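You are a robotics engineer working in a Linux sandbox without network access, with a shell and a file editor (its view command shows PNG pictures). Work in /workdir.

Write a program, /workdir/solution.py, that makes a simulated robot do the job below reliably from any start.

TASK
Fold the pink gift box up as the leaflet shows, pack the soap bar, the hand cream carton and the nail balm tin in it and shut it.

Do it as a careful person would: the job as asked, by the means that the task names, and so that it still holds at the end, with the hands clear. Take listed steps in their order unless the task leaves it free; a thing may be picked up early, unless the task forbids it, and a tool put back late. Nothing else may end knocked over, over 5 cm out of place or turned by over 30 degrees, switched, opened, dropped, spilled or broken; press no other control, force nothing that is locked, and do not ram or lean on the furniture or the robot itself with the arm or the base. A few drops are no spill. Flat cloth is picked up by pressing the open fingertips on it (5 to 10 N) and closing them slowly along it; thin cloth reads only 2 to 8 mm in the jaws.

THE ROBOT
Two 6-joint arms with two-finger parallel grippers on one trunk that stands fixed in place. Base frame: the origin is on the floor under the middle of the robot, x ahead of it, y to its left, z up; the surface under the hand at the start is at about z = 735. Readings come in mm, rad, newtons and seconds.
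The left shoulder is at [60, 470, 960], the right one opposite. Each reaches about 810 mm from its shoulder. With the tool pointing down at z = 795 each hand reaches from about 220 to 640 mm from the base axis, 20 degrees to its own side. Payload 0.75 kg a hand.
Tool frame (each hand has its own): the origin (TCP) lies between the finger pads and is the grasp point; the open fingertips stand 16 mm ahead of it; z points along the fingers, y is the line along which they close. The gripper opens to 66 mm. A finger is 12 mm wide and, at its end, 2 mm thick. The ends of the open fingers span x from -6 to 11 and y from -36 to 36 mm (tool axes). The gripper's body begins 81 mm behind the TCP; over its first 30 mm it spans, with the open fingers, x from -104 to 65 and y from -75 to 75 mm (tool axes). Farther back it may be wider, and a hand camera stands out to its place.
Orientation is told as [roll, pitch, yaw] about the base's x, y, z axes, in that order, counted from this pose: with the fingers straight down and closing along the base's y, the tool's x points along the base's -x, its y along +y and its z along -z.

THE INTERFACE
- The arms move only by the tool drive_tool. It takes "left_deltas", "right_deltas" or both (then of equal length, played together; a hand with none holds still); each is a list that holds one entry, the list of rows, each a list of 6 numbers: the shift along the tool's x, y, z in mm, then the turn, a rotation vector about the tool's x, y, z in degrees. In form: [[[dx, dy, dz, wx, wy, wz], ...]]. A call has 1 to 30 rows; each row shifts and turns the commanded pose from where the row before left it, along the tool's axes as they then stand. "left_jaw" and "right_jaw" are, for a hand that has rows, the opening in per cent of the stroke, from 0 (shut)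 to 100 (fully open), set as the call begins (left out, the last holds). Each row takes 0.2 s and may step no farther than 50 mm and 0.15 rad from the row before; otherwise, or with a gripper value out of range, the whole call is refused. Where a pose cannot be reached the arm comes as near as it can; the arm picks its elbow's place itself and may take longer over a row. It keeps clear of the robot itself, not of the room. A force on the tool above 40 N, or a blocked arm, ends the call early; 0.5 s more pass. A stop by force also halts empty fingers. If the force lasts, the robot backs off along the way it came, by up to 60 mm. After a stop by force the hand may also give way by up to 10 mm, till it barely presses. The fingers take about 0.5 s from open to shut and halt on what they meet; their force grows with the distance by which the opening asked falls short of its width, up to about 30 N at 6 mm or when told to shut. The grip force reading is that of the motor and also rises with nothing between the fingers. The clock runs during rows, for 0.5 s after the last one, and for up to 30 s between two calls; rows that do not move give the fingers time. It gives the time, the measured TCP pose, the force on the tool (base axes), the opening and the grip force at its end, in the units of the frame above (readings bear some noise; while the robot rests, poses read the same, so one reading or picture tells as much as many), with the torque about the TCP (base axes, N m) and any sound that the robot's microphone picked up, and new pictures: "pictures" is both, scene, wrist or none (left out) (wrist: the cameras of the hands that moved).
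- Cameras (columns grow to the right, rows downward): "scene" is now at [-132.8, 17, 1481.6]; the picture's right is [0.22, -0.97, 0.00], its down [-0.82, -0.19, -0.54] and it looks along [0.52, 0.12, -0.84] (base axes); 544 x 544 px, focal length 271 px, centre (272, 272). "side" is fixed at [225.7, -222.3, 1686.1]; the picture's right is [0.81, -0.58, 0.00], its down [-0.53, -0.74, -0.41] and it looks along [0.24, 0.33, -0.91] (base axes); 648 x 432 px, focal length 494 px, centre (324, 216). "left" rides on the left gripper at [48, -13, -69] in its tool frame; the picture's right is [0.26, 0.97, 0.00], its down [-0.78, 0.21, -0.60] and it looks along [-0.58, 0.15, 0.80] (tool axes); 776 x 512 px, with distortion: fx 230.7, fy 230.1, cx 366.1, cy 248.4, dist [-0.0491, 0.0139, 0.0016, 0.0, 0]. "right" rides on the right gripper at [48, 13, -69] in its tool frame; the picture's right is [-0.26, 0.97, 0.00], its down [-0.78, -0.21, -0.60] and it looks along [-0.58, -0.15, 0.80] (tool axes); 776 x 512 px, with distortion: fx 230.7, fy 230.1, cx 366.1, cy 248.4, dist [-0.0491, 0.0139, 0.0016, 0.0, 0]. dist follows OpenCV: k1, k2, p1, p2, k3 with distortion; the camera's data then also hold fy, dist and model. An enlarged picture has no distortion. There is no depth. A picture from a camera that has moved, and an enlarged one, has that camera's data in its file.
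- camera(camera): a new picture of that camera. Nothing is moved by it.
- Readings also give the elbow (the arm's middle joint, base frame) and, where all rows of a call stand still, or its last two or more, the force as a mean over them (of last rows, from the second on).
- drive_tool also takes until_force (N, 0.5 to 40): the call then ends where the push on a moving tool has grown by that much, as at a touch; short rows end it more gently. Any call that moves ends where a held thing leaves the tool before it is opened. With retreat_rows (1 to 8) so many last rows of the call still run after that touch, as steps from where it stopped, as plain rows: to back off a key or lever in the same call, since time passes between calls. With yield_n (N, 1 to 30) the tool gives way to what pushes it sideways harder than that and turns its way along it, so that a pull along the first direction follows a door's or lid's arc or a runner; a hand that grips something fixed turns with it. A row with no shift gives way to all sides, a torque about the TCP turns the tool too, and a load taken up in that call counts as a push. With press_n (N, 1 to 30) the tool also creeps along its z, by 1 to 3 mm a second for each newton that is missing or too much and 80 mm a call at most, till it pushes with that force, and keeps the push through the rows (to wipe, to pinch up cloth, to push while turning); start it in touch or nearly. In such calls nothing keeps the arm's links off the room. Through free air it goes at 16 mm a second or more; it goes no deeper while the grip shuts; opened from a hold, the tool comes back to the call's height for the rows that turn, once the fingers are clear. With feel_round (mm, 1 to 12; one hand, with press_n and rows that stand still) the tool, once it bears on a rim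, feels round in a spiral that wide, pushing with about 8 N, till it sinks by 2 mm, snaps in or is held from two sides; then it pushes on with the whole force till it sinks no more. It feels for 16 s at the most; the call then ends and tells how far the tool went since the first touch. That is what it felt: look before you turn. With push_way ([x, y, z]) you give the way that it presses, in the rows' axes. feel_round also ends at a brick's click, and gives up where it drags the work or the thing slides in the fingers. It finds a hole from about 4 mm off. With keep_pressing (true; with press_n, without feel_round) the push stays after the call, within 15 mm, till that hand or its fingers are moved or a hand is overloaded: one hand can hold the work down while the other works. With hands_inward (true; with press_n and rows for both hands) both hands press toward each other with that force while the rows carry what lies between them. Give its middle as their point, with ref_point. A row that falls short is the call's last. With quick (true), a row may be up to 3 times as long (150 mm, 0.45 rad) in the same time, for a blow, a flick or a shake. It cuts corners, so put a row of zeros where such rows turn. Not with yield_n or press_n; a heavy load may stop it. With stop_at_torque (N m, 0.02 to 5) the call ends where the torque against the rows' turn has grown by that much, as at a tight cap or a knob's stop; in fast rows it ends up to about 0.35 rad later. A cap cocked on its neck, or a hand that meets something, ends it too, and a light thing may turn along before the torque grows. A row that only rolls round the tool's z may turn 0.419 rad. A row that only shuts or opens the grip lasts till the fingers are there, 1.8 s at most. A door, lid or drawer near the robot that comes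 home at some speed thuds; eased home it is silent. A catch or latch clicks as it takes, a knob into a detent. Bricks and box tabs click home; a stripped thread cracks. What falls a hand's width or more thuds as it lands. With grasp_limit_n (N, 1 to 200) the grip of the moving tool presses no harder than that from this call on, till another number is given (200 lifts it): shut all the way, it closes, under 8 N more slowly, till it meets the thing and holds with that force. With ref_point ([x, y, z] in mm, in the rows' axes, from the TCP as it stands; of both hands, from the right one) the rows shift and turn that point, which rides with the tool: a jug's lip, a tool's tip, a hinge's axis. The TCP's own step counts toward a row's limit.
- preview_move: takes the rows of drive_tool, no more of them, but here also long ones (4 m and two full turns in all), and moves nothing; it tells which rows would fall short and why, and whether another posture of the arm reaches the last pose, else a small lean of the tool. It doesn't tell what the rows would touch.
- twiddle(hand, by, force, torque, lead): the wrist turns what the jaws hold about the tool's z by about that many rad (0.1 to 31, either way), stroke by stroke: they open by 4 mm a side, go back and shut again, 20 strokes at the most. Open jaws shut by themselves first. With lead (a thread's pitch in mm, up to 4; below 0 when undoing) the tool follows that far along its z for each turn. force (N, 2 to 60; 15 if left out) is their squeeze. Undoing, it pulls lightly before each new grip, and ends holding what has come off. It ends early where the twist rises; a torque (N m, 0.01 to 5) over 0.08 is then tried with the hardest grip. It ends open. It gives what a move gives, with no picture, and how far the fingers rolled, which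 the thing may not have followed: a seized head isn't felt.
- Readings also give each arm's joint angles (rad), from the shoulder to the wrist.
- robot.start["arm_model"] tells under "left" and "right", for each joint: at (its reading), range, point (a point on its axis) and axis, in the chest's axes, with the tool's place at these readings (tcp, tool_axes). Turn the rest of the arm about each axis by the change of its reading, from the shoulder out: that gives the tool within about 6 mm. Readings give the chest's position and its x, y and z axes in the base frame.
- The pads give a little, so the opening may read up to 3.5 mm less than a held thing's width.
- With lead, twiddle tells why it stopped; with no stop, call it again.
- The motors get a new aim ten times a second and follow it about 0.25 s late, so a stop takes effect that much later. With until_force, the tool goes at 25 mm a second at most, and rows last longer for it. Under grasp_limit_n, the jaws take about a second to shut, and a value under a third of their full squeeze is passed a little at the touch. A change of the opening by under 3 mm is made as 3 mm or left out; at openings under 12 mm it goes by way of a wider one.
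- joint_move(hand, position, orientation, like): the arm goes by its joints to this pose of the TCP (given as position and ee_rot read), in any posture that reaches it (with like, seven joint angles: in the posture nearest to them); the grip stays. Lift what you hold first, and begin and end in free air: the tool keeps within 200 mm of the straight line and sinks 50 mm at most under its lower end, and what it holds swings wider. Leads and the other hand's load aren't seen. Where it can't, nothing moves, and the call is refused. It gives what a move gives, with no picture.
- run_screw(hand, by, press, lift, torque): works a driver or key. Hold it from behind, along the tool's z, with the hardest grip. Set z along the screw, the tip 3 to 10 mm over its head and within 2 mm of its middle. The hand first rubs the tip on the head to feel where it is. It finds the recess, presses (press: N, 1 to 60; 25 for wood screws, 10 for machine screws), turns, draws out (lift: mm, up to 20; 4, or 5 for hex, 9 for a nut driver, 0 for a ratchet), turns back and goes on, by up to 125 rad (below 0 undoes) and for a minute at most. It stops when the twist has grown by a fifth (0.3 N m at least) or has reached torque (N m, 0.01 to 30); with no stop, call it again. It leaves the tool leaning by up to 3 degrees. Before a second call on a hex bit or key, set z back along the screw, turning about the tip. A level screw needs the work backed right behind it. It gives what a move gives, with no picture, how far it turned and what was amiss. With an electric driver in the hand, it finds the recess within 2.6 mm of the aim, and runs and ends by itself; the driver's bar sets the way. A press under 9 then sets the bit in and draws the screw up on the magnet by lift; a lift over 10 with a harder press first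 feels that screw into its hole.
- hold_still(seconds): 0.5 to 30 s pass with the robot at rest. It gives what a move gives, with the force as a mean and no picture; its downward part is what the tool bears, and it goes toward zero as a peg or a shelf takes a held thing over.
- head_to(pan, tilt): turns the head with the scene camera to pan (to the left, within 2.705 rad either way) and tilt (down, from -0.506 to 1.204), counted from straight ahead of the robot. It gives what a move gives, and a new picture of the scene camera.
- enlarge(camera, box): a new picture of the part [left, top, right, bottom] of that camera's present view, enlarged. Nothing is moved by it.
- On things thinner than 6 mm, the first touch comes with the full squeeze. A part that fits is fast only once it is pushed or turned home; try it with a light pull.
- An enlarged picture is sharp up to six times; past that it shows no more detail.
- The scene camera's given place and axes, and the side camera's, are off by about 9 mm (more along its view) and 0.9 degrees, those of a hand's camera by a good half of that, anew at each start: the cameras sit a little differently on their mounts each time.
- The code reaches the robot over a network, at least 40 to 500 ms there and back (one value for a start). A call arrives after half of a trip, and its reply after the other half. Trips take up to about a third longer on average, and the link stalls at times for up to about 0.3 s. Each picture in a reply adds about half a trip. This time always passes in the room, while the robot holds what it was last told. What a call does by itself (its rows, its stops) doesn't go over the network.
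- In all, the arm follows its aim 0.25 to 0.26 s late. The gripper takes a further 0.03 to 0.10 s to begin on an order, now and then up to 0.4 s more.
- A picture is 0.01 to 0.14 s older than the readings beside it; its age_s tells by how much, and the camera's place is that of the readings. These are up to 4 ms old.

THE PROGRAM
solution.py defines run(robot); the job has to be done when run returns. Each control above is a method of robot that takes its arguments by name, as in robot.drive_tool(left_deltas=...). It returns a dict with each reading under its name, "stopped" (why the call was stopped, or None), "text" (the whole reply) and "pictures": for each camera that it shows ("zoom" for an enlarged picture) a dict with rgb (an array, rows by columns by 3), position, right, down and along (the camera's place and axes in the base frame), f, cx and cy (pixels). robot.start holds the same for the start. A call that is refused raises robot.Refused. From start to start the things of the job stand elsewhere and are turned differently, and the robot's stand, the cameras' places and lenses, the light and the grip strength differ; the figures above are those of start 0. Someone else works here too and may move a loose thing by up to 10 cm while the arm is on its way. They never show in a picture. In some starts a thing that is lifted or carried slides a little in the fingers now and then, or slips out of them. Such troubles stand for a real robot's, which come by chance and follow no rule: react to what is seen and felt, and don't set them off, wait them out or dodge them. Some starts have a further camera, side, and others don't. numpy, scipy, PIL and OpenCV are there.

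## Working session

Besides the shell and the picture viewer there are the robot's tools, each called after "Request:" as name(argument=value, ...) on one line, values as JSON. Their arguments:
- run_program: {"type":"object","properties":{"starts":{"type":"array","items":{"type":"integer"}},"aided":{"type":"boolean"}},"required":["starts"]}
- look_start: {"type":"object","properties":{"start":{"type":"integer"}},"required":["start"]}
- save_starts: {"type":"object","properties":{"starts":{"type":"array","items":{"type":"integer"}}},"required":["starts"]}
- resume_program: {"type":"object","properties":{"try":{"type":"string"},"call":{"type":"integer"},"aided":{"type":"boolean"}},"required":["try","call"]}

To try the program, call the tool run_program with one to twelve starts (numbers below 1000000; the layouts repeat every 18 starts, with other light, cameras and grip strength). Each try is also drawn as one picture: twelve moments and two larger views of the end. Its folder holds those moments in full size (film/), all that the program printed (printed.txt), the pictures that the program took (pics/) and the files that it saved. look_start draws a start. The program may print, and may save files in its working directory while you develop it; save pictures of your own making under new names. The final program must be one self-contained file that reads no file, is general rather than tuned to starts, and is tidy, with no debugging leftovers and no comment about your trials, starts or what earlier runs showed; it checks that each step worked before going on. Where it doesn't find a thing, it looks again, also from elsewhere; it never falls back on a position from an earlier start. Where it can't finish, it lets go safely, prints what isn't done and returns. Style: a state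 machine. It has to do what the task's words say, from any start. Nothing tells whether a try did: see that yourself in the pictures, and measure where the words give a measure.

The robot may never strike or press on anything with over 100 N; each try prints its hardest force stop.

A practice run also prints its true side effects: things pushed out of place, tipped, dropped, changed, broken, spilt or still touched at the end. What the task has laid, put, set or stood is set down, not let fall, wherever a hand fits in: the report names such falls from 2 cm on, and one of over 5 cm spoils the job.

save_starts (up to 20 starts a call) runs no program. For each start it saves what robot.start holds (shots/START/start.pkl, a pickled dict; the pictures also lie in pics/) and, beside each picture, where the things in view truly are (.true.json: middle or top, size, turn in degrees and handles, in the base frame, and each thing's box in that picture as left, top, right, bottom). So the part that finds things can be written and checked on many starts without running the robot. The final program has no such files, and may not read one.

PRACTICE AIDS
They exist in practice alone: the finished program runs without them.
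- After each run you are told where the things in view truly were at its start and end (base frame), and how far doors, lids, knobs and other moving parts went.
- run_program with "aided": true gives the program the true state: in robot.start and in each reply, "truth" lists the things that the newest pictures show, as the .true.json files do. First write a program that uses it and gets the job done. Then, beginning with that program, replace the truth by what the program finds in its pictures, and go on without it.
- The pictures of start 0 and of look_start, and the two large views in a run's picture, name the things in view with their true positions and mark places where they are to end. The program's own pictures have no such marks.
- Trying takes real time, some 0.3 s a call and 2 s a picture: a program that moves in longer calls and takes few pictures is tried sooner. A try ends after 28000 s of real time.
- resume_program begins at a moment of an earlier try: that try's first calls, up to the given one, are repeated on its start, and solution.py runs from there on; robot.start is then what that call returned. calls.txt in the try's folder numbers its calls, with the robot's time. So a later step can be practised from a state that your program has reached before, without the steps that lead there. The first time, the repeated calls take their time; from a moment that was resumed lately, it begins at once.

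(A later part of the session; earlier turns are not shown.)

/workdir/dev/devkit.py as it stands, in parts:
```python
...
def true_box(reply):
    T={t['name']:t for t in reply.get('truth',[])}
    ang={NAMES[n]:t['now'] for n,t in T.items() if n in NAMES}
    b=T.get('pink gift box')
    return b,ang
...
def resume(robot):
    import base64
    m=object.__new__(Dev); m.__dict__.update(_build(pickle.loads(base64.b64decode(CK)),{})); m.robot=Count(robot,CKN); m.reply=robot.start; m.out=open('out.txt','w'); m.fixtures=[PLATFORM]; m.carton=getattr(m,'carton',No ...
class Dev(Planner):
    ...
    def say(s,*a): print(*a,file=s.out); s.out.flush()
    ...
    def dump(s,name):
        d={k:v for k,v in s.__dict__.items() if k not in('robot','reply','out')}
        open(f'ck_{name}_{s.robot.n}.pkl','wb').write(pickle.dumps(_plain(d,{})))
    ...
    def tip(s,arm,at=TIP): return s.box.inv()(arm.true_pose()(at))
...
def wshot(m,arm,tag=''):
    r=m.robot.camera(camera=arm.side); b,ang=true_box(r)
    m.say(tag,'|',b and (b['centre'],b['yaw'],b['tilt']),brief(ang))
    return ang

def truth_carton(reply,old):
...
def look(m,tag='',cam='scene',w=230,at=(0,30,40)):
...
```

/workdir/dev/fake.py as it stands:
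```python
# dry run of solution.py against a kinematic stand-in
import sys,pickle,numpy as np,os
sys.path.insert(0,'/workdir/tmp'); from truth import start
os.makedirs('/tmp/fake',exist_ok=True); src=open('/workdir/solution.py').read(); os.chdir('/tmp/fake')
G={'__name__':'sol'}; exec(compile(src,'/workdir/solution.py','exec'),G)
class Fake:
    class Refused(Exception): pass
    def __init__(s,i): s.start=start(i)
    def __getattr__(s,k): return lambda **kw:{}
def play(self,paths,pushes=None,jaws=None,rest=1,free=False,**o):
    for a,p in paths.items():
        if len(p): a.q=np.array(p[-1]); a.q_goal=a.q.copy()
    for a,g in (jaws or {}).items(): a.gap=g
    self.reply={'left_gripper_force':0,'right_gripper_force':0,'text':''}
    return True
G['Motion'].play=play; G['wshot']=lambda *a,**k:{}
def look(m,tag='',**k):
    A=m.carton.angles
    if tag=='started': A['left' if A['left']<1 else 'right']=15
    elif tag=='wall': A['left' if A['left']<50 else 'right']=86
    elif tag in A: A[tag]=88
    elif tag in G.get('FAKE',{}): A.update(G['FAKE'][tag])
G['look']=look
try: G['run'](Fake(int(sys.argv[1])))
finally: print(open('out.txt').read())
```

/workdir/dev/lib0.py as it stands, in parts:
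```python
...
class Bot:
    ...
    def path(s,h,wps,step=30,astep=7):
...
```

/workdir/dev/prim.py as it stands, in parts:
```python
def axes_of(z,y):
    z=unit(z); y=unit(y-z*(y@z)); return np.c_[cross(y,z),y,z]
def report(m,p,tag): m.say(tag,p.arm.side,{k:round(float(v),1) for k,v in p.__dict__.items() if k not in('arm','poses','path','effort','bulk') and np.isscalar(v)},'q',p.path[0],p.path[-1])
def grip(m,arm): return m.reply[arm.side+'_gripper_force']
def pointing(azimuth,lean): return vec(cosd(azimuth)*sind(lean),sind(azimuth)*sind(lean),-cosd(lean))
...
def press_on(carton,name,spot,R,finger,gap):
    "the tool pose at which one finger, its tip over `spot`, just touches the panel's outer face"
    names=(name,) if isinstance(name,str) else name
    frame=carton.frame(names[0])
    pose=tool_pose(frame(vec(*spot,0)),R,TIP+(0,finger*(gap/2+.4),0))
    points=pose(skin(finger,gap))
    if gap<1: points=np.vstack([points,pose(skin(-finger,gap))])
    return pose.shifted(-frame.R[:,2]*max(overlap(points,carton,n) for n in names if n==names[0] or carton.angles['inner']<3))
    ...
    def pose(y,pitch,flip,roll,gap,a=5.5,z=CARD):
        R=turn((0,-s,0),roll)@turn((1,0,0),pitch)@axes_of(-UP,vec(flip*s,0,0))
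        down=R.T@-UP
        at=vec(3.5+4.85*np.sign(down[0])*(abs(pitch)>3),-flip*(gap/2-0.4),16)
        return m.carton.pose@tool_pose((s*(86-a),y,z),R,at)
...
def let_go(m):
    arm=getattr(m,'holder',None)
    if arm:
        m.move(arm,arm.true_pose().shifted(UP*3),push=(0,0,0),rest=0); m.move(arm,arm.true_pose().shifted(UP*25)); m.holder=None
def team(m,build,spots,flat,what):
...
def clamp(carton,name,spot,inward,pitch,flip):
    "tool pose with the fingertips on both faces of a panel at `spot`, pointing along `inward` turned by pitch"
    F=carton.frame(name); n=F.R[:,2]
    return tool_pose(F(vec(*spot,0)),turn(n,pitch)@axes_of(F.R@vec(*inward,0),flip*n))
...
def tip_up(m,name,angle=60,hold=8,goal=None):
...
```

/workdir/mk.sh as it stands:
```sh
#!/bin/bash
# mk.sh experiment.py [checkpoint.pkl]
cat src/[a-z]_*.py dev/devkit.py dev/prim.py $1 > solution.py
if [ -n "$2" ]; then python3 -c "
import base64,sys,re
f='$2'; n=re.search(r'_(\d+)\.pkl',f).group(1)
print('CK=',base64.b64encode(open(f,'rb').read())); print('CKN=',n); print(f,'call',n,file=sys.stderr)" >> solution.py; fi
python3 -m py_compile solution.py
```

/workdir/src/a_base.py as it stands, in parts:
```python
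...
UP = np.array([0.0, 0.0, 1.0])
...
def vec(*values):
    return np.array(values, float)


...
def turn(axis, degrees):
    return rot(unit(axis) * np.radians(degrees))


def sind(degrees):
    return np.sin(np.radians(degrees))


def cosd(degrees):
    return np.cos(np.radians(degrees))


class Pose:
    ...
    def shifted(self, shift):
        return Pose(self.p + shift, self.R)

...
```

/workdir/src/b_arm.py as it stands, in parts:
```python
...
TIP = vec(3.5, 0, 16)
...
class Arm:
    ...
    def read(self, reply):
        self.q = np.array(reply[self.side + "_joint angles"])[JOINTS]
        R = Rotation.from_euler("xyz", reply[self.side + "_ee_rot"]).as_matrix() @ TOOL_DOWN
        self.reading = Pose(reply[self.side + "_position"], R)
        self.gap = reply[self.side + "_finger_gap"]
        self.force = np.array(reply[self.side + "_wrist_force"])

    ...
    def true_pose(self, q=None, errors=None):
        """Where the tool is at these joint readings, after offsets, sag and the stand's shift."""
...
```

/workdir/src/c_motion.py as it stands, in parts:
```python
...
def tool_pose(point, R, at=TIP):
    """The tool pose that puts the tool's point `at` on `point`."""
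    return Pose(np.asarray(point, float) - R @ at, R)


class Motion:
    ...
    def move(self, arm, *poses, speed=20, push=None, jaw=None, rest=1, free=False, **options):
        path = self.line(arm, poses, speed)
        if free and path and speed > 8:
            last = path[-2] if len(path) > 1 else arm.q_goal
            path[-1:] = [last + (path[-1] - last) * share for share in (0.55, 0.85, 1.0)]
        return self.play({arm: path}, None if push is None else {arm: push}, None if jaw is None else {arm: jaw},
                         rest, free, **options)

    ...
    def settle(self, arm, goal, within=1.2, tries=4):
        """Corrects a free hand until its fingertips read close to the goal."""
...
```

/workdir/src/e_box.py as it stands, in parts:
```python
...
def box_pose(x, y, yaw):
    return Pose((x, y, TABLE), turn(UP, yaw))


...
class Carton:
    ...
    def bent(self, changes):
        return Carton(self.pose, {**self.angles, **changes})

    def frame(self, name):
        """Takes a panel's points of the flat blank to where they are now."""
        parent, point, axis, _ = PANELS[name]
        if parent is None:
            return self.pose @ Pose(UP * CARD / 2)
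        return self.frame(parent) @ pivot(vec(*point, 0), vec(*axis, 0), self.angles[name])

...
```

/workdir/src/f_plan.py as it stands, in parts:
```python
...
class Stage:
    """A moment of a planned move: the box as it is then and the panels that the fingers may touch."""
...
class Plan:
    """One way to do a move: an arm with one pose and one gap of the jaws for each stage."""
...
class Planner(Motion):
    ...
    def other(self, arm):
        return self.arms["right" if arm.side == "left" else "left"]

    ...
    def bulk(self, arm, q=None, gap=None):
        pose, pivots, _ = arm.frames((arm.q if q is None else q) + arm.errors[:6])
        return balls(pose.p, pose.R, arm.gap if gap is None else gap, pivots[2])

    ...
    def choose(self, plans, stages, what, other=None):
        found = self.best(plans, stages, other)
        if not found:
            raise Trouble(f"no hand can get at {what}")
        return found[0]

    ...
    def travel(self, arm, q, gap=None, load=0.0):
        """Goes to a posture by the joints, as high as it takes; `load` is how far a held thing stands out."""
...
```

View /workdir/tmp/a.png

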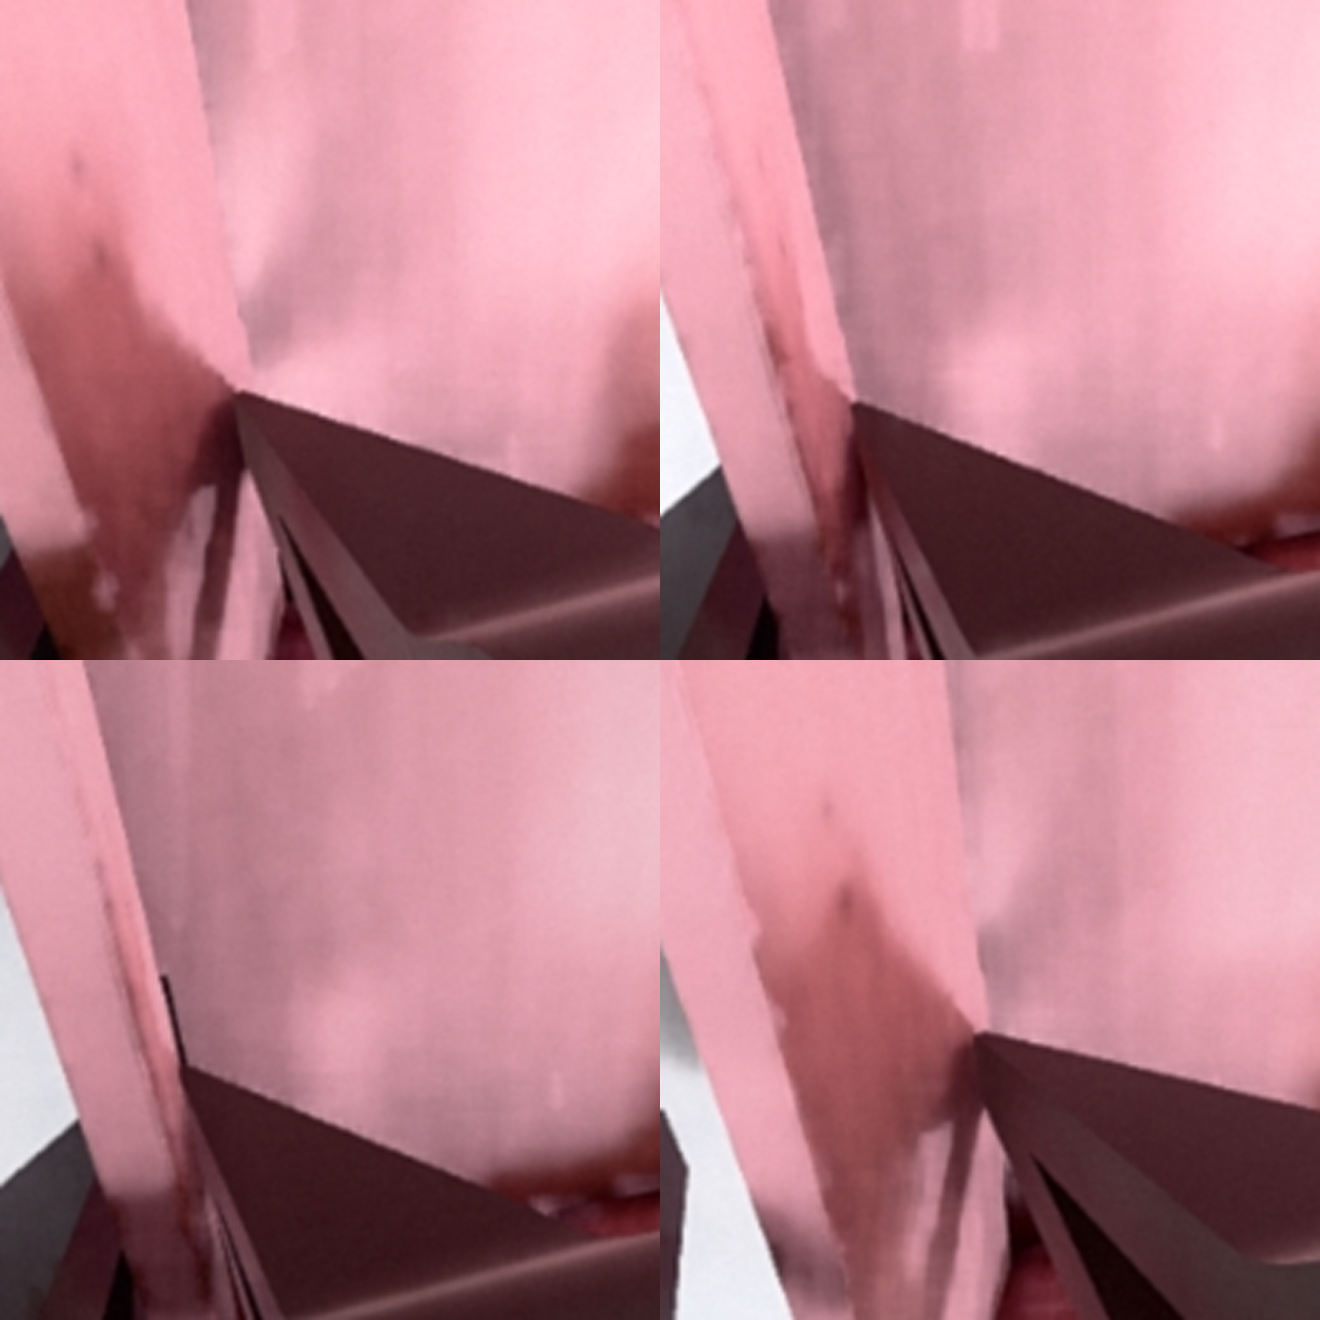

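```bash
cd /workdir && cat >> dev/devkit.py <<'E'
def flog(m,arm,t,keys=('front','rim','inner')):
    r=m.robot.camera(camera=arm.side); b,ang=true_box(r)
    m.say(t,m.tip(arm),m.carton.pose.R.T@arm.force,arm.gap,m.reply[arm.side+'_gripper_force'],'|',b and b['tilt'],[ang.get(k) for k in keys]); return ang
E
cat > dev/e21.py <<'E'
def run(robot):
    m=resume(robot); arm=m.R
    flog(m,arm,'start')
    for f in (12,7,4,2,1):
        m.move(arm,jaw=0,rest=5,grasp_limit_n=f); flog(m,arm,f)
    m.move(arm,jaw=9,rest=3,grasp_limit_n=200); flog(m,arm,'9')
    m.move(arm,jaw=16,rest=3); flog(m,arm,'16')
    for f in (3,5,7,10,200):
        m.move(arm,jaw=0,rest=8,grasp_limit_n=f); flog(m,arm,f)
    m.move(arm,jaw=16,rest=3); flog(m,arm,'16')
E
./mk.sh dev/e21.py runs/025_start5/ck_pinched_235.pkl
```

```text
runs/025_start5/ck_pinched_235.pkl call 235
```

Request:
resume_program(try="025_start5", call=235, aided=true)

```text
start 5: the program ran to its end; ended at 606 s after 27 calls; force stops 0; side effects: gift box back is still touched; picture: runs/026_start5/film.png
truly, at the start (base frame, mm): pink gift box middle [344.0, 34.0, 736.0], turned -71.0 degrees; soap bar middle [568.0, -235.0, 749.0], turned 152.0 degrees; pink gift box inside top [345.0, 34.0, 737.0], turned -71.0 degrees; hand cream carton middle [470.0, -223.0, 749.0], turned -126.0 degrees; nail balm tin middle [517.0, -309.0, 748.0], turned 146.0 degrees; gift goods tray middle [513.0, -252.0, 739.0], turned 146.0 degrees; pink gift box back wall middle [425.0, 62.0, 736.0], turned to -0.0 degrees (shut 90.0, open 0.0); pink gift box front wall middle [263.0, 6.0, 736.0], turned to -0.0 degrees (shut 90.0, open 0.0); pink gift box left side middle [307.0, 140.0, 736.0], turned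 to -0.0 degrees (shut 90.0, open 0.0); pink gift box wall top middle [236.0, -4.0, 736.0], turned to -0.0 degrees (shut 90.0, open 0.0); pink gift box left back ear middle [387.0, 167.0, 736.0], turned to 0.0 degrees (shut 90.0, open 0.0); pink gift box right side middle [380.0, -72.0, 736.0], turned to -0.0 degrees (shut 90.0, open 0.0); pink gift box left front ear middle [225.0, 111.0, 736.0], turned to -0.0 degrees (shut 90.0, open 0.0); pink gift box right back ear middle [460.0, -44.0, 736.0], turned to 0.0 degrees (shut 90.0, open 0.0); pink gift box inner wall middle [209.0, -13.0, 736.0], turned to -0.0 degrees (shut 90.0, open 0.0); pink gift box right front ear middle [298.0, -100.0, 736.0], turned to -0.0 degrees (shut 90.0, open 0.0)
truly, at the end (base frame, mm): pink gift box middle [373.0, 23.0, 736.0], turned -69.0 degrees; soap bar middle [568.0, -235.0, 749.0], turned 152.0 degrees; pink gift box inside top [375.0, 24.0, 737.0], turned -69.0 degrees; hand cream carton middle [470.0, -223.0, 749.0], turned -126.0 degrees; nail balm tin middle [517.0, -309.0, 748.0], turned 146.0 degrees; pink gift box right front ear middle [341.0, -51.0, 762.0], turned to 89.6 degrees (shut 90.0, open 0.0); pink gift box left back ear middle [407.0, 99.0, 762.0], turned to 87.1 degrees (shut 90.0, open 0.0); pink gift box inner wall middle [323.0, 3.0, 764.0], turned to 105.0 degrees (shut 90.0, open 0.0); pink gift box front wall middle [318.0, 1.0, 762.0], turned to 89.6 degrees (shut 90.0, open 0.0); pink gift box wall top middle [320.0, 2.0, 789.0], turned to 73.4 degrees (shut 90.0, open 0.0); pink gift box back wall middle [453.0, 54.0, 736.0], turned to -0.0 degrees (shut 90.0, open 0.0); pink gift box right side middle [405.0, -58.0, 762.0], turned to 88.7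 degrees (shut 90.0, open 0.0); pink gift box left side middle [342.0, 104.0, 762.0], turned to 88.7 degrees (shut 90.0, open 0.0); pink gift box left lid wing middle [496.0, 180.0, 736.0], turned to 0.1 degrees (shut 90.0, open 0.0); pink gift box left front ear middle [299.0, 56.0, 762.0], turned to 89.6 degrees (shut 90.0, open 0.0); pink gift box lid middle [530.0, 84.0, 736.0], turned to 0.0 degrees (shut 90.0, open 0.0)
truly, parts that move: pink gift box back wall turns from 90 (shut) to 0 (open) degrees: -0 at the start, -0 to 3.5 on the way, -0 at the end; pink gift box front wall turns from 90 (shut) to 0 (open) degrees: -0 at the start, -0 to 89.7 on the way, 89.6 at the end; pink gift box left side turns from 90 (shut) to 0 (open) degrees: -0 at the start, -0 to 91.6 on the way, 88.7 at the end; pink gift box wall top turns from 90 (shut) to 0 (open) degrees: -0 at the start, -0 to 91.4 on the way, 73.4 at the end; pink gift box left back ear turns from 90 (shut) to 0 (open) degrees: 0 at the start, 0 to 87.1 on the way, 87.1 at the end; pink gift box right side turns from 90 (shut) to 0 (open) degrees: -0 at the start, -0 to 90.8 on the way, 88.7 at the end; pink gift box left front ear turns from 90 (shut) to 0 (open) degrees: -0 at the start, -0 to 97 on the way, 89.6 at the end; pink gift box right back ear turns from 90 (shut) to 0 (open) degrees: 0 at the start, 0 to 87.9 on the way, 87.6 at the end
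```

```bash
cd /workdir; cut -c1-260 $(ls -d runs/*|tail -1)/out.txt
```

```text
start [ 39.9 -57.3  14.8] [-1.   2.2 -0.3] 5.6 20.0 | 0 [89.7, 73.8, 106.5]
12 [ 39.9 -57.3  14.8] [-1.3  2.2 -0.2] 5.6 12.3 | 0 [89.7, 73.8, 106.5]
7 [ 39.9 -57.3  14.8] [-1.   1.8 -0.5] 6.0 9.0 | 0 [89.7, 73.8, 106.5]
4 [ 39.9 -57.3  14.8] [-0.9  1.1 -0.4] 6.0 4.6 | 0 [89.7, 73.9, 106.4]
2 [ 39.9 -57.3  14.8] [-1.   1.8 -0.7] 6.4 2.4 | 0 [89.7, 73.9, 106.4]
1 [ 39.9 -57.3  14.8] [-1.7  2.1 -0.1] 6.4 2.6 | 0 [89.7, 73.9, 106.4]
9 [ 39.6 -56.9  14.9] [-1.   2.1  0.4] 9.6 1.9 | 0 [89.5, 75.1, 100.8]
16 [ 39.2 -57.2  14.9] [-1.8  1.3 -1.3] 16.4 0.1 | 0 [89.4, 74.3, 101.4]
3 [ 39.3 -57.3  14.4] [-2.2  3.1 -0.1] 6.4 2.2 | 0 [89.7, 74.3, 106.0]
5 [ 39.7 -57.9  13.8] [-1.3  2.9 -0.5] 6.0 5.9 | 0 [89.7, 74.4, 105.9]
7 [ 39.7 -57.9  13.8] [-2.6  3.5 -0.6] 6.0 6.0 | 0 [89.7, 74.5, 105.8]
10 [ 39.7 -57.9  13.8] [-1.9  2.4  0.7] 6.0 9.7 | 0 [89.7, 74.5, 105.8]
200 [ 39.7 -57.9  13.8] [-2.3  2.3 -0.2] 5.6 20.6 | 0 [89.7, 74.5, 105.8]
16 [ 39.7 -57.9  13.8] [-2.5  3.2 -2. ] 15.6 0.2 | 0 [89.6, 73.4, 105.0]
```

```bash
cd /workdir && cat > dev/e21.py <<'E'
def run(robot):
    m=resume(robot); arm=m.R
    m.robot.hold_still(seconds=15)
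    m.move(arm,jaw=0,rest=3,grasp_limit_n=2); flog(m,arm,2)
    m.move(arm,jaw=10,rest=3,grasp_limit_n=200); flog(m,arm,'10')
    m.move(arm,jaw=30,rest=3); flog(m,arm,'30')
    P=arm.true_pose(arm.q_goal)
    m.move(arm,P.shifted(UP*65),speed=12); flog(m,arm,'up')
    look(m,'free')
    R=turn(UP,0)@P.R
    c=m.carton
    top=c.frame('rim')(vec(40,-114.5,-1))
    m.move(arm,tool_pose(top+UP*8,R),jaw=0,free=True); m.settle(arm,tool_pose(top+UP*4,R),0.7); flog(m,arm,'hover')
    m.move(arm,tool_pose(top,R),speed=2); flog(m,arm,'touch')
    for f in (5,10,15,20,25):
        m.move(arm,push=np.linspace(arm.push,(0,0,-f),2),rest=1); flog(m,arm,f)
    m.move(arm,tool_pose(top+UP*20,R),push=(0,0,0)); flog(m,arm,'off')
    look(m,'free')
E
./mk.sh dev/e21.py runs/025_start5/ck_pinched_235.pkl
```

```text
runs/025_start5/ck_pinched_235.pkl call 235
```

Request:
resume_program(try="025_start5", call=235, aided=true)

```text
start 5: the program ran to its end; ended at 615 s after 29 calls; force stops 0; side effects: gift box back is still touched; picture: runs/027_start5/film.png
truly, at the start (base frame, mm): pink gift box middle [344.0, 34.0, 736.0], turned -71.0 degrees; soap bar middle [568.0, -235.0, 749.0], turned 152.0 degrees; pink gift box inside top [345.0, 34.0, 737.0], turned -71.0 degrees; hand cream carton middle [470.0, -223.0, 749.0], turned -126.0 degrees; nail balm tin middle [517.0, -309.0, 748.0], turned 146.0 degrees; gift goods tray middle [513.0, -252.0, 739.0], turned 146.0 degrees; pink gift box back wall middle [425.0, 62.0, 736.0], turned to -0.0 degrees (shut 90.0, open 0.0); pink gift box front wall middle [263.0, 6.0, 736.0], turned to -0.0 degrees (shut 90.0, open 0.0); pink gift box left side middle [307.0, 140.0, 736.0], turned to -0.0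 degrees (shut 90.0, open 0.0); pink gift box wall top middle [236.0, -4.0, 736.0], turned to -0.0 degrees (shut 90.0, open 0.0); pink gift box left back ear middle [387.0, 167.0, 736.0], turned to 0.0 degrees (shut 90.0, open 0.0); pink gift box right side middle [380.0, -72.0, 736.0], turned to -0.0 degrees (shut 90.0, open 0.0); pink gift box left front ear middle [225.0, 111.0, 736.0], turned to -0.0 degrees (shut 90.0, open 0.0); pink gift box right back ear middle [460.0, -44.0, 736.0], turned to 0.0 degrees (shut 90.0, open 0.0); pink gift box inner wall middle [209.0, -13.0, 736.0], turned to -0.0 degrees (shut 90.0, open 0.0); pink gift box right front ear middle [298.0, -100.0, 736.0], turned to -0.0 degrees (shut 90.0, open 0.0)
truly, at the end (base frame, mm): pink gift box middle [368.0, 24.0, 736.0], turned -72.0 degrees; soap bar middle [568.0, -235.0, 749.0], turned 152.0 degrees; pink gift box inside top [369.0, 25.0, 737.0], turned -72.0 degrees; hand cream carton middle [470.0, -223.0, 749.0], turned -126.0 degrees; nail balm tin middle [517.0, -309.0, 748.0], turned 146.0 degrees; pink gift box left back ear middle [405.0, 99.0, 763.0], turned to 87.1 degrees (shut 90.0, open 0.0); pink gift box wall top middle [281.0, -4.0, 779.0], turned to 51.0 degrees (shut 90.0, open 0.0); pink gift box inner wall middle [304.0, 4.0, 789.0], turned to 60.1 degrees (shut 90.0, open 0.0); pink gift box back wall middle [449.0, 51.0, 736.0], turned to -0.0 degrees (shut 90.0, open 0.0); pink gift box front wall middle [296.0, 1.0, 756.0], turned to 51.3 degrees (shut 90.0, open 0.0); pink gift box left side middle [341.0, 108.0, 762.0], turned to 86.6 degrees (shut 90.0, open 0.0); pink gift box left lid wing middle [499.0, 174.0, 736.0], turned to 0.1 degrees (shut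 90.0, open 0.0); pink gift box lid middle [527.0, 76.0, 736.0], turned to 0.0 degrees (shut 90.0, open 0.0); pink gift box right side middle [395.0, -59.0, 762.0], turned to 86.3 degrees (shut 90.0, open 0.0); pink gift box left front ear middle [294.0, 62.0, 763.0], turned to 87.8 degrees (shut 90.0, open 0.0); pink gift box right back ear middle [442.0, -15.0, 763.0], turned to 87.4 degrees (shut 90.0, open 0.0)
truly, parts that move: pink gift box back wall turns from 90 (shut) to 0 (open) degrees: -0 at the start, -0 to -0 on the way, -0 at the end; pink gift box front wall turns from 90 (shut) to 0 (open) degrees: -0 at the start, -0 to 89.7 on the way, 51.3 at the end; pink gift box left side turns from 90 (shut) to 0 (open) degrees: -0 at the start, -0 to 88.7 on the way, 86.6 at the end; pink gift box wall top turns from 90 (shut) to 0 (open) degrees: -0 at the start, -0 to 73.9 on the way, 51 at the end; pink gift box left back ear turns from 90 (shut) to 0 (open) degrees: 0 at the start, 0 to 87.1 on the way, 87.1 at the end; pink gift box right side turns from 90 (shut) to 0 (open) degrees: -0 at the start, -0 to 88.7 on the way, 86.3 at the end; pink gift box left front ear turns from 90 (shut) to 0 (open) degrees: -0 at the start, -0 to 87.8 on the way, 87.8 at the end; pink gift box right back ear turns from 90 (shut) to 0 (open) degrees: 0 at the start, 0 to 87.5 on the way, 87.4 at the end
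```

```bash
cd /workdir; cut -c1-260 $(ls -d runs/*|tail -1)/out.txt
```

```text
2 [ 39.9 -57.3  14.8] [-0.4  2.7 -0.4] 6.4 3.6 | 0 [89.7, 73.8, 106.4]
10 [ 39.5 -56.7  14.9] [-1.3  3.2 -0.5] 10.4 0.9 | 0 [89.4, 73.9, 100.9]
30 [ 39.7 -57.   14.3] [-1.6  3.  -0.8] 30.4 0.1 | 0 [88.7, 72.3, 88.3]
up [ 38.7 -57.9  77.8] [-0.5  0.  -1.6] 30.4 0.0 | 0 [51.3, 51.0, 60.1]
free | moved [-5.6 -5.5] -4.7 tilt 0 fro=51 rim=51 inn=60 lef=87 lfe=87 lbe=87 rig=86 rfe=88 rbe=88
hover [ 40.1 -92.4  48.4] [ 2.1 -2.3  0.8] 0.0 16.0 | 0 [51.3, 51.0, 60.1]
touch [ 40.4 -93.4  43.6] [-0.2 -0.5  1.2] 0.0 15.7 | 0 [51.3, 51.0, 60.1]
5 [ 43.6 -96.   38.1] [-1.   0.1  1.2] 0.0 15.5 | 0 [51.3, 51.0, 60.1]
10 [  46.8 -100.    30.2] [ 1.  -1.3  0.4] 0.0 16.0 | 0 [51.3, 51.0, 60.1]
15 [  48.2 -102.1   26.1] [-0.5  0.6  0.8] 0.0 15.5 | 0 [51.3, 51.0, 60.1]
20 [  51.9 -104.9   19.5] [0.5 0.7 0.1] 0.0 16.0 | 0 [51.3, 51.0, 60.1]
25 [  53.6 -107.9   14.1] [-1.1  0.6  0.5] 0.0 15.2 | 0 [51.3, 51.0, 60.1]
off [ 39.6 -92.5  67.4] [ 0.1  1.6 -2.3] 0.0 16.0 | 0 [51.3, 51.0, 60.1]
free | moved [-0.1 -0. ] -0.0 tilt 0 fro=51 rim=51 inn=60 lef=87 lfe=88 lbe=87 rig=86 rfe=88 rbe=87
```

```bash
cd /workdir && cat > dev/e21.py <<'E'
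def run(robot):
    m=resume(robot); arm=m.R; L=m.L
    m.move(arm,jaw=0,rest=3,grasp_limit_n=4)
    let_go(m)
    r=m.robot.camera(camera='right'); m.carton=truth_carton(r,m.carton).bent({'front':89.7,'rim':74,'inner':106}); m.box=m.carton.pose
    c=m.carton; plans=[]
    for lean in(0,15,27,38):
        for az in (150,180,210):
          for yaw in (0,180):
            R=axes_of(pointing(az+180,lean),vec(cosd(yaw),sind(yaw),0))
            for x in(-70,-50):
                g=c.pose@tool_pose((x,-56,55),R)
                plans.append(Plan(L,[g.shifted(UP*25),g],0,(lean/40)**2,x=x,lean=lean,az=az,yaw=yaw))
    st=Stage(c,('front','rim','inner','left front ear'))
    p=m.choose(plans,[st,st],'top',m.bulk(arm)); report(m,p,'top')
    m.travel(L,p.path[0],0)
    m.move(L,p.poses[1].shifted(UP*5),free=True); m.settle(L,p.poses[1].shifted(UP*3),0.8)
    m.move(L,p.poses[1],speed=2); flog(m,L,'touch')
    for f in (8,16,24):
        m.move(L,push=np.linspace(L.push,(0,0,-f),3),rest=1); flog(m,L,f)
    m.move(L,push=(0,0,-14))
    m.move(arm,jaw=10,rest=3,grasp_limit_n=200); flog(m,arm,'10')
    m.move(arm,jaw=30,rest=3); flog(m,arm,'30')
    m.move(L,p.poses[0],push=(0,0,0)); flog(m,arm,'off')
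E
./mk.sh dev/e21.py runs/025_start5/ck_pinched_235.pkl; python3 dev/fake.py 5 | cut -c1-250
```

```text
top left {'cost': 2.1, 'room': 23.1, 'x': -70.0, 'lean': 27.0, 'az': 150.0, 'yaw': 180.0} q [0.9 0.4 1.9 0.7 0.6 0.8] [0.9 0.5 1.9 0.8 0.6 0.8]
touch [-70. -56.  55.] [-0.7 -0.6  1.3] 0 0 | None [None, None, None]
8 [-70. -56.  55.] [-0.7 -0.6  1.3] 0 0 | None [None, None, None]
16 [-70. -56.  55.] [-0.7 -0.6  1.3] 0 0 | None [None, None, None]
24 [-70. -56.  55.] [-0.7 -0.6  1.3] 0 0 | None [None, None, None]
10 [ 39.9 -57.3  14.8] [-1.   2.2 -0.3] 10 0 | None [None, None, None]
30 [ 39.9 -57.3  14.8] [-1.   2.2 -0.3] 30 0 | None [None, None, None]
off [ 39.9 -57.3  14.8] [-1.   2.2 -0.3] 30 0 | None [None, None, None]
runs/025_start5/ck_pinched_235.pkl call 235
```

Request:
resume_program(try="025_start5", call=235, aided=true)

```text
start 5: the program ran to its end; ended at 603 s after 25 calls; force stops 0; side effects: none; picture: runs/028_start5/film.png
truly, at the start (base frame, mm): pink gift box middle [344.0, 34.0, 736.0], turned -71.0 degrees; soap bar middle [568.0, -235.0, 749.0], turned 152.0 degrees; pink gift box inside top [345.0, 34.0, 737.0], turned -71.0 degrees; hand cream carton middle [470.0, -223.0, 749.0], turned -126.0 degrees; nail balm tin middle [517.0, -309.0, 748.0], turned 146.0 degrees; gift goods tray middle [513.0, -252.0, 739.0], turned 146.0 degrees; pink gift box back wall middle [425.0, 62.0, 736.0], turned to -0.0 degrees (shut 90.0, open 0.0); pink gift box front wall middle [263.0, 6.0, 736.0], turned to -0.0 degrees (shut 90.0, open 0.0); pink gift box left side middle [307.0, 140.0, 736.0], turned to -0.0 degrees (shut 90.0, open 0.0); pink gift box wall top middle [236.0, -4.0, 736.0], turned to -0.0 degrees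 (shut 90.0, open 0.0); pink gift box left back ear middle [387.0, 167.0, 736.0], turned to 0.0 degrees (shut 90.0, open 0.0); pink gift box right side middle [380.0, -72.0, 736.0], turned to -0.0 degrees (shut 90.0, open 0.0); pink gift box left front ear middle [225.0, 111.0, 736.0], turned to -0.0 degrees (shut 90.0, open 0.0); pink gift box right back ear middle [460.0, -44.0, 736.0], turned to 0.0 degrees (shut 90.0, open 0.0); pink gift box inner wall middle [209.0, -13.0, 736.0], turned to -0.0 degrees (shut 90.0, open 0.0); pink gift box right front ear middle [298.0, -100.0, 736.0], turned to -0.0 degrees (shut 90.0, open 0.0)
truly, at the end (base frame, mm): pink gift box middle [373.0, 23.0, 736.0], turned -68.0 degrees; soap bar middle [568.0, -235.0, 749.0], turned 152.0 degrees; pink gift box inside top [374.0, 24.0, 737.0], turned -68.0 degrees; hand cream carton middle [470.0, -223.0, 749.0], turned -126.0 degrees; nail balm tin middle [517.0, -309.0, 748.0], turned 146.0 degrees; pink gift box front wall middle [317.0, 1.0, 762.0], turned to 89.5 degrees (shut 90.0, open 0.0); pink gift box inner wall middle [322.0, 3.0, 762.0], turned to 89.7 degrees (shut 90.0, open 0.0); pink gift box wall top middle [319.0, 2.0, 788.0], turned to 89.5 degrees (shut 90.0, open 0.0); pink gift box right side middle [405.0, -57.0, 762.0], turned to 89.3 degrees (shut 90.0, open 0.0); pink gift box left side middle [341.0, 104.0, 762.0], turned to 89.3 degrees (shut 90.0, open 0.0); pink gift box right back ear middle [449.0, -10.0, 762.0], turned to 87.5 degrees (shut 90.0, open 0.0); pink gift box left back ear middle [406.0, 99.0, 762.0], turned to 87.1 degrees (shut 90.0, open 0.0); pink gift box back wall middle [453.0, 55.0, 736.0], turned to -0.0 degrees (shut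 90.0, open 0.0); pink gift box lid middle [529.0, 85.0, 736.0], turned to 0.0 degrees (shut 90.0, open 0.0); pink gift box right lid wing middle [569.0, -8.0, 736.0], turned to 0.1 degrees (shut 90.0, open 0.0); pink gift box left lid wing middle [494.0, 181.0, 736.0], turned to 0.1 degrees (shut 90.0, open 0.0)
truly, parts that move: pink gift box back wall turns from 90 (shut) to 0 (open) degrees: -0 at the start, -0.1 to -0 on the way, -0 at the end; pink gift box front wall turns from 90 (shut) to 0 (open) degrees: -0 at the start, -0 to 90 on the way, 89.5 at the end; pink gift box left side turns from 90 (shut) to 0 (open) degrees: -0 at the start, -0 to 89.3 on the way, 89.3 at the end; pink gift box wall top turns from 90 (shut) to 0 (open) degrees: -0 at the start, -0 to 90.5 on the way, 89.5 at the end; pink gift box left back ear turns from 90 (shut) to 0 (open) degrees: 0 at the start, 0 to 87.1 on the way, 87.1 at the end; pink gift box right side turns from 90 (shut) to 0 (open) degrees: -0 at the start, -0 to 89.3 on the way, 89.3 at the end; pink gift box left front ear turns from 90 (shut) to 0 (open) degrees: -0 at the start, -0 to -0 on the way, -0 at the end; pink gift box right back ear turns from 90 (shut) to 0 (open) degrees: 0 at the start, 0 to 87.5 on the way, 87.5 at the end
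SOUND 248 {'heard': 'click, click'} ['heard: click, click']
```

```bash
cd /workdir; cut -c1-260 $(ls -d runs/*|tail -1)/out.txt
```

```text
top left {'cost': 1.7, 'room': 15.7, 'x': -70.0, 'lean': 27.0, 'az': 150.0, 'yaw': 180.0} q [0.9 0.4 1.9 0.7 0.6 0.8] [0.9 0.5 1.9 0.8 0.6 0.7]
touch [-69.3 -56.3  56.7] [-3.2 -0.4  3.6] 0.0 15.9 | 0 [89.7, 74.1, 106.2]
8 [-68.  -55.4  55.6] [-3.7 -1.7 13.6] 0.0 15.5 | 0 [89.6, 88.7, 91.8]
16 [-67.8 -55.3  55.7] [-5.3  0.4 20.2] 0.0 15.5 | 0 [89.9, 88.9, 91.6]
24 [-68.3 -54.9  55.3] [-0.7 -0.9 24.4] 0.0 15.2 | 0 [90.0, 90.3, 90.2]
10 [ 43.1 -55.6  14.3] [-1.6  1.7 -1.3] 10.0 0.1 | 0 [90.0, 90.5, 89.9]
30 [ 42.7 -55.9  14.3] [-1.   1.6 -0.9] 30.4 0.1 | 0 [90.0, 90.5, 89.9]
off [ 42.7 -55.9  14.3] [-0.9  1.8 -0.8] 30.4 0.1 | 0 [89.5, 89.5, 89.7]
```

```bash
cd /workdir && ls pics tmp | head -80; ls shots/5/pics
```

```text
pics:

tmp:
H.npy
a.png
an1.py
an2.py
an3.py
an4.py
an5.py
an6.py
an7.py
b.png
c1.py
chk.py
fing.py
flat.py
lay.py
lay2.py
m0.png
m1.png
poses.npy
t1.py
truth.py
views.pkl
viz.py
000_left.json
000_left.png
000_left.true.json
000_right.json
000_right.png
000_right.true.json
000_scene.json
000_scene.png
000_scene.true.json
000_side.json
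000_side.png
000_side.true.json
```

```bash
cd /workdir && cat >> dev/prim.py <<'E'
def lock_tabs(m,arm):
    L=m.other(arm)
    m.move(arm,jaw=0,rest=3,grasp_limit_n=4)
    let_go(m)
    r=m.robot.camera(camera=arm.side); m.carton=truth_carton(r,m.carton).bent({'front':89.7,'rim':74,'inner':106}); m.box=m.carton.pose
    c=m.carton; plans=[]
    for lean in(0,15,27,38):
        for az in (150,180,210):
          for yaw in (0,180):
            R=axes_of(pointing(az+180,lean),vec(cosd(yaw),sind(yaw),0))
            for x in(-70,-50):
                g=c.pose@tool_pose((x,-56,55),R)
                plans.append(Plan(L,[g.shifted(UP*25),g],0,(lean/40)**2,x=x,lean=lean,az=az,yaw=yaw))
    st=Stage(c,('front','rim','inner','left front ear'))
    p=m.choose(plans,[st,st],'top',m.bulk(arm)); report(m,p,'top')
    m.travel(L,p.path[0],0)
    m.move(L,p.poses[1].shifted(UP*5),free=True); m.settle(L,p.poses[1].shifted(UP*3),0.8)
    m.move(L,p.poses[1],speed=2)
    m.move(L,push=np.linspace(L.push,(0,0,-12),3),rest=1)
    m.move(L,p.poses[0],push=(0,0,0))
    m.move(arm,jaw=30,rest=3,grasp_limit_n=200)
    m.move(arm,arm.true_pose(arm.q_goal).shifted(UP*65),speed=12)
    look(m,'locked')
FRONT_SPOTS=[(x,y,0) for x in(-60,-20,20,60) for y in(-30,0,30)]
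def fork_lift(c,name,spot,R,flip,gap,angles):
    poses=[]
    for k,a in enumerate(angles):
        depth=16+8*max(0,k-2)/(len(angles)-3)
        poses.append(tool_pose(c.bent({'back':a}).frame(name)(vec(*spot,0)),R,TIP+vec(0,flip*(gap/2-.4+.095*depth),-depth)))
    poses[1]=poses[1].shifted(c.pose.R@vec(0,18,0)); poses[0]=poses[1].shifted(UP*35)
    return poses
def fold_wing(m,name,top=152,hold=10):
    s=-1 if 'left' in name else 1; GAP=44
    def build(arms):
        c=m.carton; plans=[]; b0=c.angles['back']; a0=c.angles[name]
        backs=[b0,b0,b0,b0+(84-b0)/3,b0+2*(84-b0)/3,84]
        turns=[c.bent({'back':84,name:a}) for a in (a0,30,60,90,120,top,90)]
        for pitch in(0,10,20,30):
            for flip in(1,-1):
                poses=[clamp(st,name,(s*117,188+8),(0,-1),-s*pitch,-flip) for st in turns]
                poses=[p.shifted(-p.R[:,2]*10) for p in poses]
                poses=fork_lift(c,name,(s*117,207),turn(c.pose.R[:,0],6)@poses[0].R,flip,GAP,backs)+poses
                plans+=[Plan(arm,poses,[GAP]*6+[2]*6+[20],((pitch-20)/15)**2,pitch=pitch,flip=flip) for arm in arms]
        return plans,[Stage(st,(name,'flap','lid')) for st in [c.bent({'back':b}) for b in backs]+turns]
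    p=team(m,build,FRONT_SPOTS,('floor',),name); arm=p.arm
    c=m.carton.bent({'back':84})
    def P(a): g=clamp(c.bent({name:a}),name,(s*117,196),(0,-1),-s*p.pitch,-p.flip); return g.shifted(-g.R[:,2]*10)
    def log(t): m.say(t,m.tip(arm),m.carton.pose.R.T@arm.force,arm.gap,grip(m,arm)); wshot(m,arm)
    m.travel(arm,p.path[0],GAP)
    m.move(arm,p.poses[1],speed=10,free=True)
    m.move(arm,*p.poses[2:6],speed=9); log('lifted')
    m.move(arm,p.poses[6],speed=12,jaw=0,rest=2); log('clamped')
    m.move(arm,*[P(a) for a in np.linspace(c.angles[name],top,16)[1:]],speed=22)
    m.robot.hold_still(seconds=hold); log('top')
    m.move(arm,*[P(a) for a in np.linspace(top,90,6)[1:]],speed=26,rest=0)
    m.move(arm,jaw=20)
    m.move(arm,P(90).shifted(UP*50),speed=12)
    look(m,name)
E
grep -n "def clamp" -A4 dev/prim.py
```

```text
143:def clamp(carton,name,spot,inward,pitch,flip):
144-    "tool pose with the fingertips on both faces of a panel at `spot`, pointing along `inward` turned by pitch"
145-    F=carton.frame(name); n=F.R[:,2]
146-    return tool_pose(F(vec(*spot,0)),turn(n,pitch)@axes_of(F.R@vec(*inward,0),flip*n))
147-def swivel_ear(m,name,top=148,hold=10):
```

```bash
cd /workdir && python3 - <<'E'
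s=open('dev/prim.py').read()
s=s.replace("(s*117,188+8)","(s*115,191)").replace("                poses=[p.shifted(-p.R[:,2]*10) for p in poses]\n","")
s=s.replace("def P(a): g=clamp(c.bent({name:a}),name,(s*117,196),(0,-1),-s*p.pitch,-p.flip); return g.shifted(-g.R[:,2]*10)","def P(a): return clamp(c.bent({name:a}),name,(s*115,191),(0,-1),-s*p.pitch,-p.flip)")
s+='''def bend_flap(m,top=100):
    GAP=44
    def build(arms):
        c=m.carton; plans=[]; b0=c.angles['back']
        backs=[b0,b0,b0,b0+(75-b0)/3,b0+2*(75-b0)/3,75]
        turns=[c.bent({'back':b,'flap':a}) for b,a in ((75,0),(62,28),(b0+3,55),(b0,78),(b0,top),(b0,58),(b0,58))]
        for x in(-35,0,35):
          for pitch in(-40,-20,0,20,40):
            for flip in(1,-1):
                poses=[clamp(st,'flap',(x,248),(0,-1),pitch,-flip) for st in turns]
                poses[-1]=poses[-1].shifted(-poses[-1].R[:,2]*45)
                poses=fork_lift(c,'flap',(x-21*np.tan(np.radians(pitch)),269.3),turn(c.pose.R[:,0],15)@poses[0].R,flip,GAP,backs)+poses
                plans+=[Plan(arm,poses,[GAP]*6+[2]*5+[24]*2,(pitch/40)**2,x=x,pitch=pitch,flip=flip) for arm in arms]
        return plans,[Stage(st,('flap',)) for st in [c.bent({'back':b}) for b in backs]+turns]
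    p=team(m,build,FRONT_SPOTS,('floor',),'flap'); arm=p.arm
    def log(t): m.say(t,m.tip(arm),m.carton.pose.R.T@arm.force,arm.gap,grip(m,arm)); wshot(m,arm)
    m.travel(arm,p.path[0],GAP)
    m.move(arm,p.poses[1],speed=10,free=True)
    m.move(arm,*p.poses[2:6],speed=9)
    m.move(arm,p.poses[6],speed=12,jaw=0,rest=2); log('clamped')
    m.move(arm,*p.poses[7:11],speed=14); log('top')
    m.move(arm,p.poses[9],p.poses[11],speed=20,rest=0); m.move(arm,jaw=24); m.move(arm,p.poses[12],speed=14)
    look(m,'flap bent')
def roll_flap(m,top=165):
    def build(arms):
        c=m.carton; b0=c.angles['back']; a0=c.angles['flap']; plans=[]
        KEYS=[(b0-5,a0,0),(b0-5,a0,0),(b0,a0+2,0),((b0+84)/2,a0+5,0),(84,a0+12,20),(86,95,48),(86,115,48),(86,135,32),(86,152,20),(86,top,2+35*sind(top))]
        states=[c.bent({'back':k[0],'flap':k[1]}) for k in KEYS]
        for x in(-35,0,35):
            for pitch in(-40,-20,0,20,40):
              for flip in(1,-1):
                R=c.pose.R@turn((0,1,0),pitch)@axes_of(-UP,vec(0,-flip,0))
                poses=[press_on(st,'flap',(x,224+33),R,flip,k[2]) for k,st in zip(KEYS,states)]
                poses[0]=poses[0].shifted(UP*30)
                plans+=[Plan(arm,poses,[k[2] for k in KEYS],(pitch/30)**2,x=x,pitch=pitch,flip=flip) for arm in arms]
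        return plans,[Stage(st,('flap','lid')) for st in [c,c]+states[2:]]
    p=team(m,build,FRONT_SPOTS,('floor',),'roll flap'); arm=p.arm
    def log(t): m.say(t,m.tip(arm,TIP+(0,p.flip*arm.gap/2,0)),m.carton.pose.R.T@arm.force,arm.gap,grip(m,arm)); wshot(m,arm)
    m.travel(arm,p.path[0],0)
    m.move(arm,p.poses[1],speed=8,free=True)
    for i in range(2,len(p.poses)):
        m.move(arm,p.poses[i],speed=8,jaw=p.gaps[i],rest=0)
        if i in(4,5,7,9): log(i)
    m.robot.hold_still(seconds=8)
    m.move(arm,p.poses[-1].shifted(-m.carton.pose.R[:,1]*18),jaw=60,speed=8)
    m.move(arm,p.poses[-1].shifted(UP*70-m.carton.pose.R[:,1]*18),speed=8)
    look(m,'flap rolled')
'''
open('dev/prim.py','w').write(s)
E
cat > dev/e22.py <<'E'
def run(robot):
    m=resume(robot)
    lock_tabs(m,m.R); m.dump('locked')
    tip_up(m,'back',angle=80,goal=box_pose(310,15,-68)); m.dump('back')
    fold_wing(m,'left wing'); m.dump('lw')
    fold_wing(m,'right wing'); m.dump('rw')
    bend_flap(m); m.dump('flap')
    roll_flap(m); m.dump('flap2')
FAKE={'tipped':{'back':45},'locked':{'front':90,'rim':90,'inner':90,'left':90,'right':90},'flap bent':{'flap':55},'flap rolled':{'flap':100}}
E
./mk.sh dev/e22.py runs/025_start5/ck_pinched_235.pkl; python3 dev/fake.py 5 | cut -c1-250
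```

```text
top left {'cost': 2.1, 'room': 23.1, 'x': -70.0, 'lean': 27.0, 'az': 150.0, 'yaw': 180.0} q [0.9 0.4 1.9 0.7 0.6 0.8] [0.9 0.5 1.9 0.8 0.6 0.8]
tip up left {'cost': 6.2, 'room': 2.1, 'pitch': 10.0, 'flip': 1.0, 's': -1.0, 'y': -15.0} q [ 1.   0.5  1.6 -0.2  1.  -1.6] [ 1.2  0.5  1.7 -0.2  1.  -1.4]
clamped 0 0
[-0.7 -0.6  1.3] 0
why: ranked 4 of 16
   left {'cost': 0.8, 'room': -0.2, 'pitch': 10.0, 'flip': 1.0} q [ 0.6  0.4  1.7  0.2  0.9 -0.6] [ 1.   0.4  1.6 -0.   1.1  1.4]
    table,fix,forefix,finger,body,fore [149.3  54.   27.  118.   -0.2 101. ] [ 1  0  0  0 11 11]
   left {'cost': 0.9, 'room': -2.3, 'pitch': 20.0, 'flip': 1.0} q [ 0.6  0.3  1.8  0.3  0.7 -0.8] [ 1.   0.4  1.7 -0.2  1.1  1.6]
    table,fix,forefix,finger,body,fore [136.   54.   27.  118.   -2.3  96.9] [ 1  0  0  0 11 11]
   left {'cost': 1.9, 'room': -4.1, 'pitch': 0.0, 'flip': 1.0} q [ 0.7  0.5  1.5  0.   1.2 -0.5] [0.9 0.4 1.6 0.2 1.2 1.2]
    table,fix,forefix,finger,body,fore [161.1  54.   27.  118.   -4.1 100.4] [ 1  0  0  0 11 11]
runs/025_start5/ck_pinched_235.pkl call 235
Traceback (most recent call last):
  File "/workdir/dev/fake.py", line 24, in <module>
    try: G['run'](Fake(int(sys.argv[1])))
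         ~~~~~~~~^^^^^^^^^^^^^^^^^^^^^^^^
  File "/workdir/solution.py", line 1309, in run
    fold_wing(m,'left wing'); m.dump('lw')
    ~~~~~~~~~^^^^^^^^^^^^^^^
  File "/workdir/solution.py", line 1244, in fold_wing
    p=team(m,build,FRONT_SPOTS,('floor',),name); arm=p.arm
  File "/workdir/solution.py", line 1031, in team
    if not works: why(m,plans,stages); raise Trouble('no hand for '+what)
                                       ^^^^^^^^^^^^^^^^^^^^^^^^^^^^^^^^^^
sol.Trouble: no hand for left wing
```

```bash
cd /workdir && sed -i "s/(s\*115,191)/(s*116,194)/g; s/turns=\[c.bent({'back':84,name:a}) for a in (a0,30/turns=[c.bent({'back':84,name:a,'flap':-10*(a>140)}) for a in (a0,30/" dev/prim.py && ./mk.sh dev/e22.py runs/025_start5/ck_pinched_235.pkl; python3 dev/fake.py 5 | cut -c1-250
```

```text
top left {'cost': 2.1, 'room': 23.1, 'x': -70.0, 'lean': 27.0, 'az': 150.0, 'yaw': 180.0} q [0.9 0.4 1.9 0.7 0.6 0.8] [0.9 0.5 1.9 0.8 0.6 0.8]
tip up left {'cost': 6.2, 'room': 2.1, 'pitch': 10.0, 'flip': 1.0, 's': -1.0, 'y': -15.0} q [ 1.   0.5  1.6 -0.2  1.  -1.6] [ 1.2  0.5  1.7 -0.2  1.  -1.4]
clamped 0 0
[-0.7 -0.6  1.3] 0
planning 0.0 3.6 cost 3.2435222121434304
pin right {'cost': 2.1, 'room': 4.3, 'x': 60.0, 'y': 0.0, 'lean': 15.0, 'az': 90.0, 'yaw': 270.0} q [ 1.1  0.7  1.6 -0.3  0.7 -0.6] [ 1.1  0.7  1.6 -0.4  0.6 -0.6]
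pinned [ 1.6  1.8 -0.3]
left wing left {'cost': 2.1, 'room': 6.1, 'pitch': 10.0, 'flip': 1.0} q [ 0.6  0.4  1.7  0.2  0.9 -0.6] [ 1.   0.4  1.6 -0.   1.1  1.4]
apart [38.2]
lifted [-131.5  -10.2  123.8] [-0.7 -0.6  1.3] 44 0
clamped [-134.4   12.3  134.5] [-0.7 -0.6  1.3] 0 0
top [-71.7  -3.9 136.2] [-0.7 -0.6  1.3] 0 0
why: ranked 0 of 16
runs/025_start5/ck_pinched_235.pkl call 235
Traceback (most recent call last):
  File "/workdir/dev/fake.py", line 24, in <module>
    try: G['run'](Fake(int(sys.argv[1])))
         ~~~~~~~~^^^^^^^^^^^^^^^^^^^^^^^^
  File "/workdir/solution.py", line 1310, in run
    fold_wing(m,'right wing'); m.dump('rw')
    ~~~~~~~~~^^^^^^^^^^^^^^^^
  File "/workdir/solution.py", line 1244, in fold_wing
    p=team(m,build,FRONT_SPOTS,('floor',),name); arm=p.arm
  File "/workdir/solution.py", line 1031, in team
    if not works: why(m,plans,stages); raise Trouble('no hand for '+what)
                                       ^^^^^^^^^^^^^^^^^^^^^^^^^^^^^^^^^^
sol.Trouble: no hand for right wing
```

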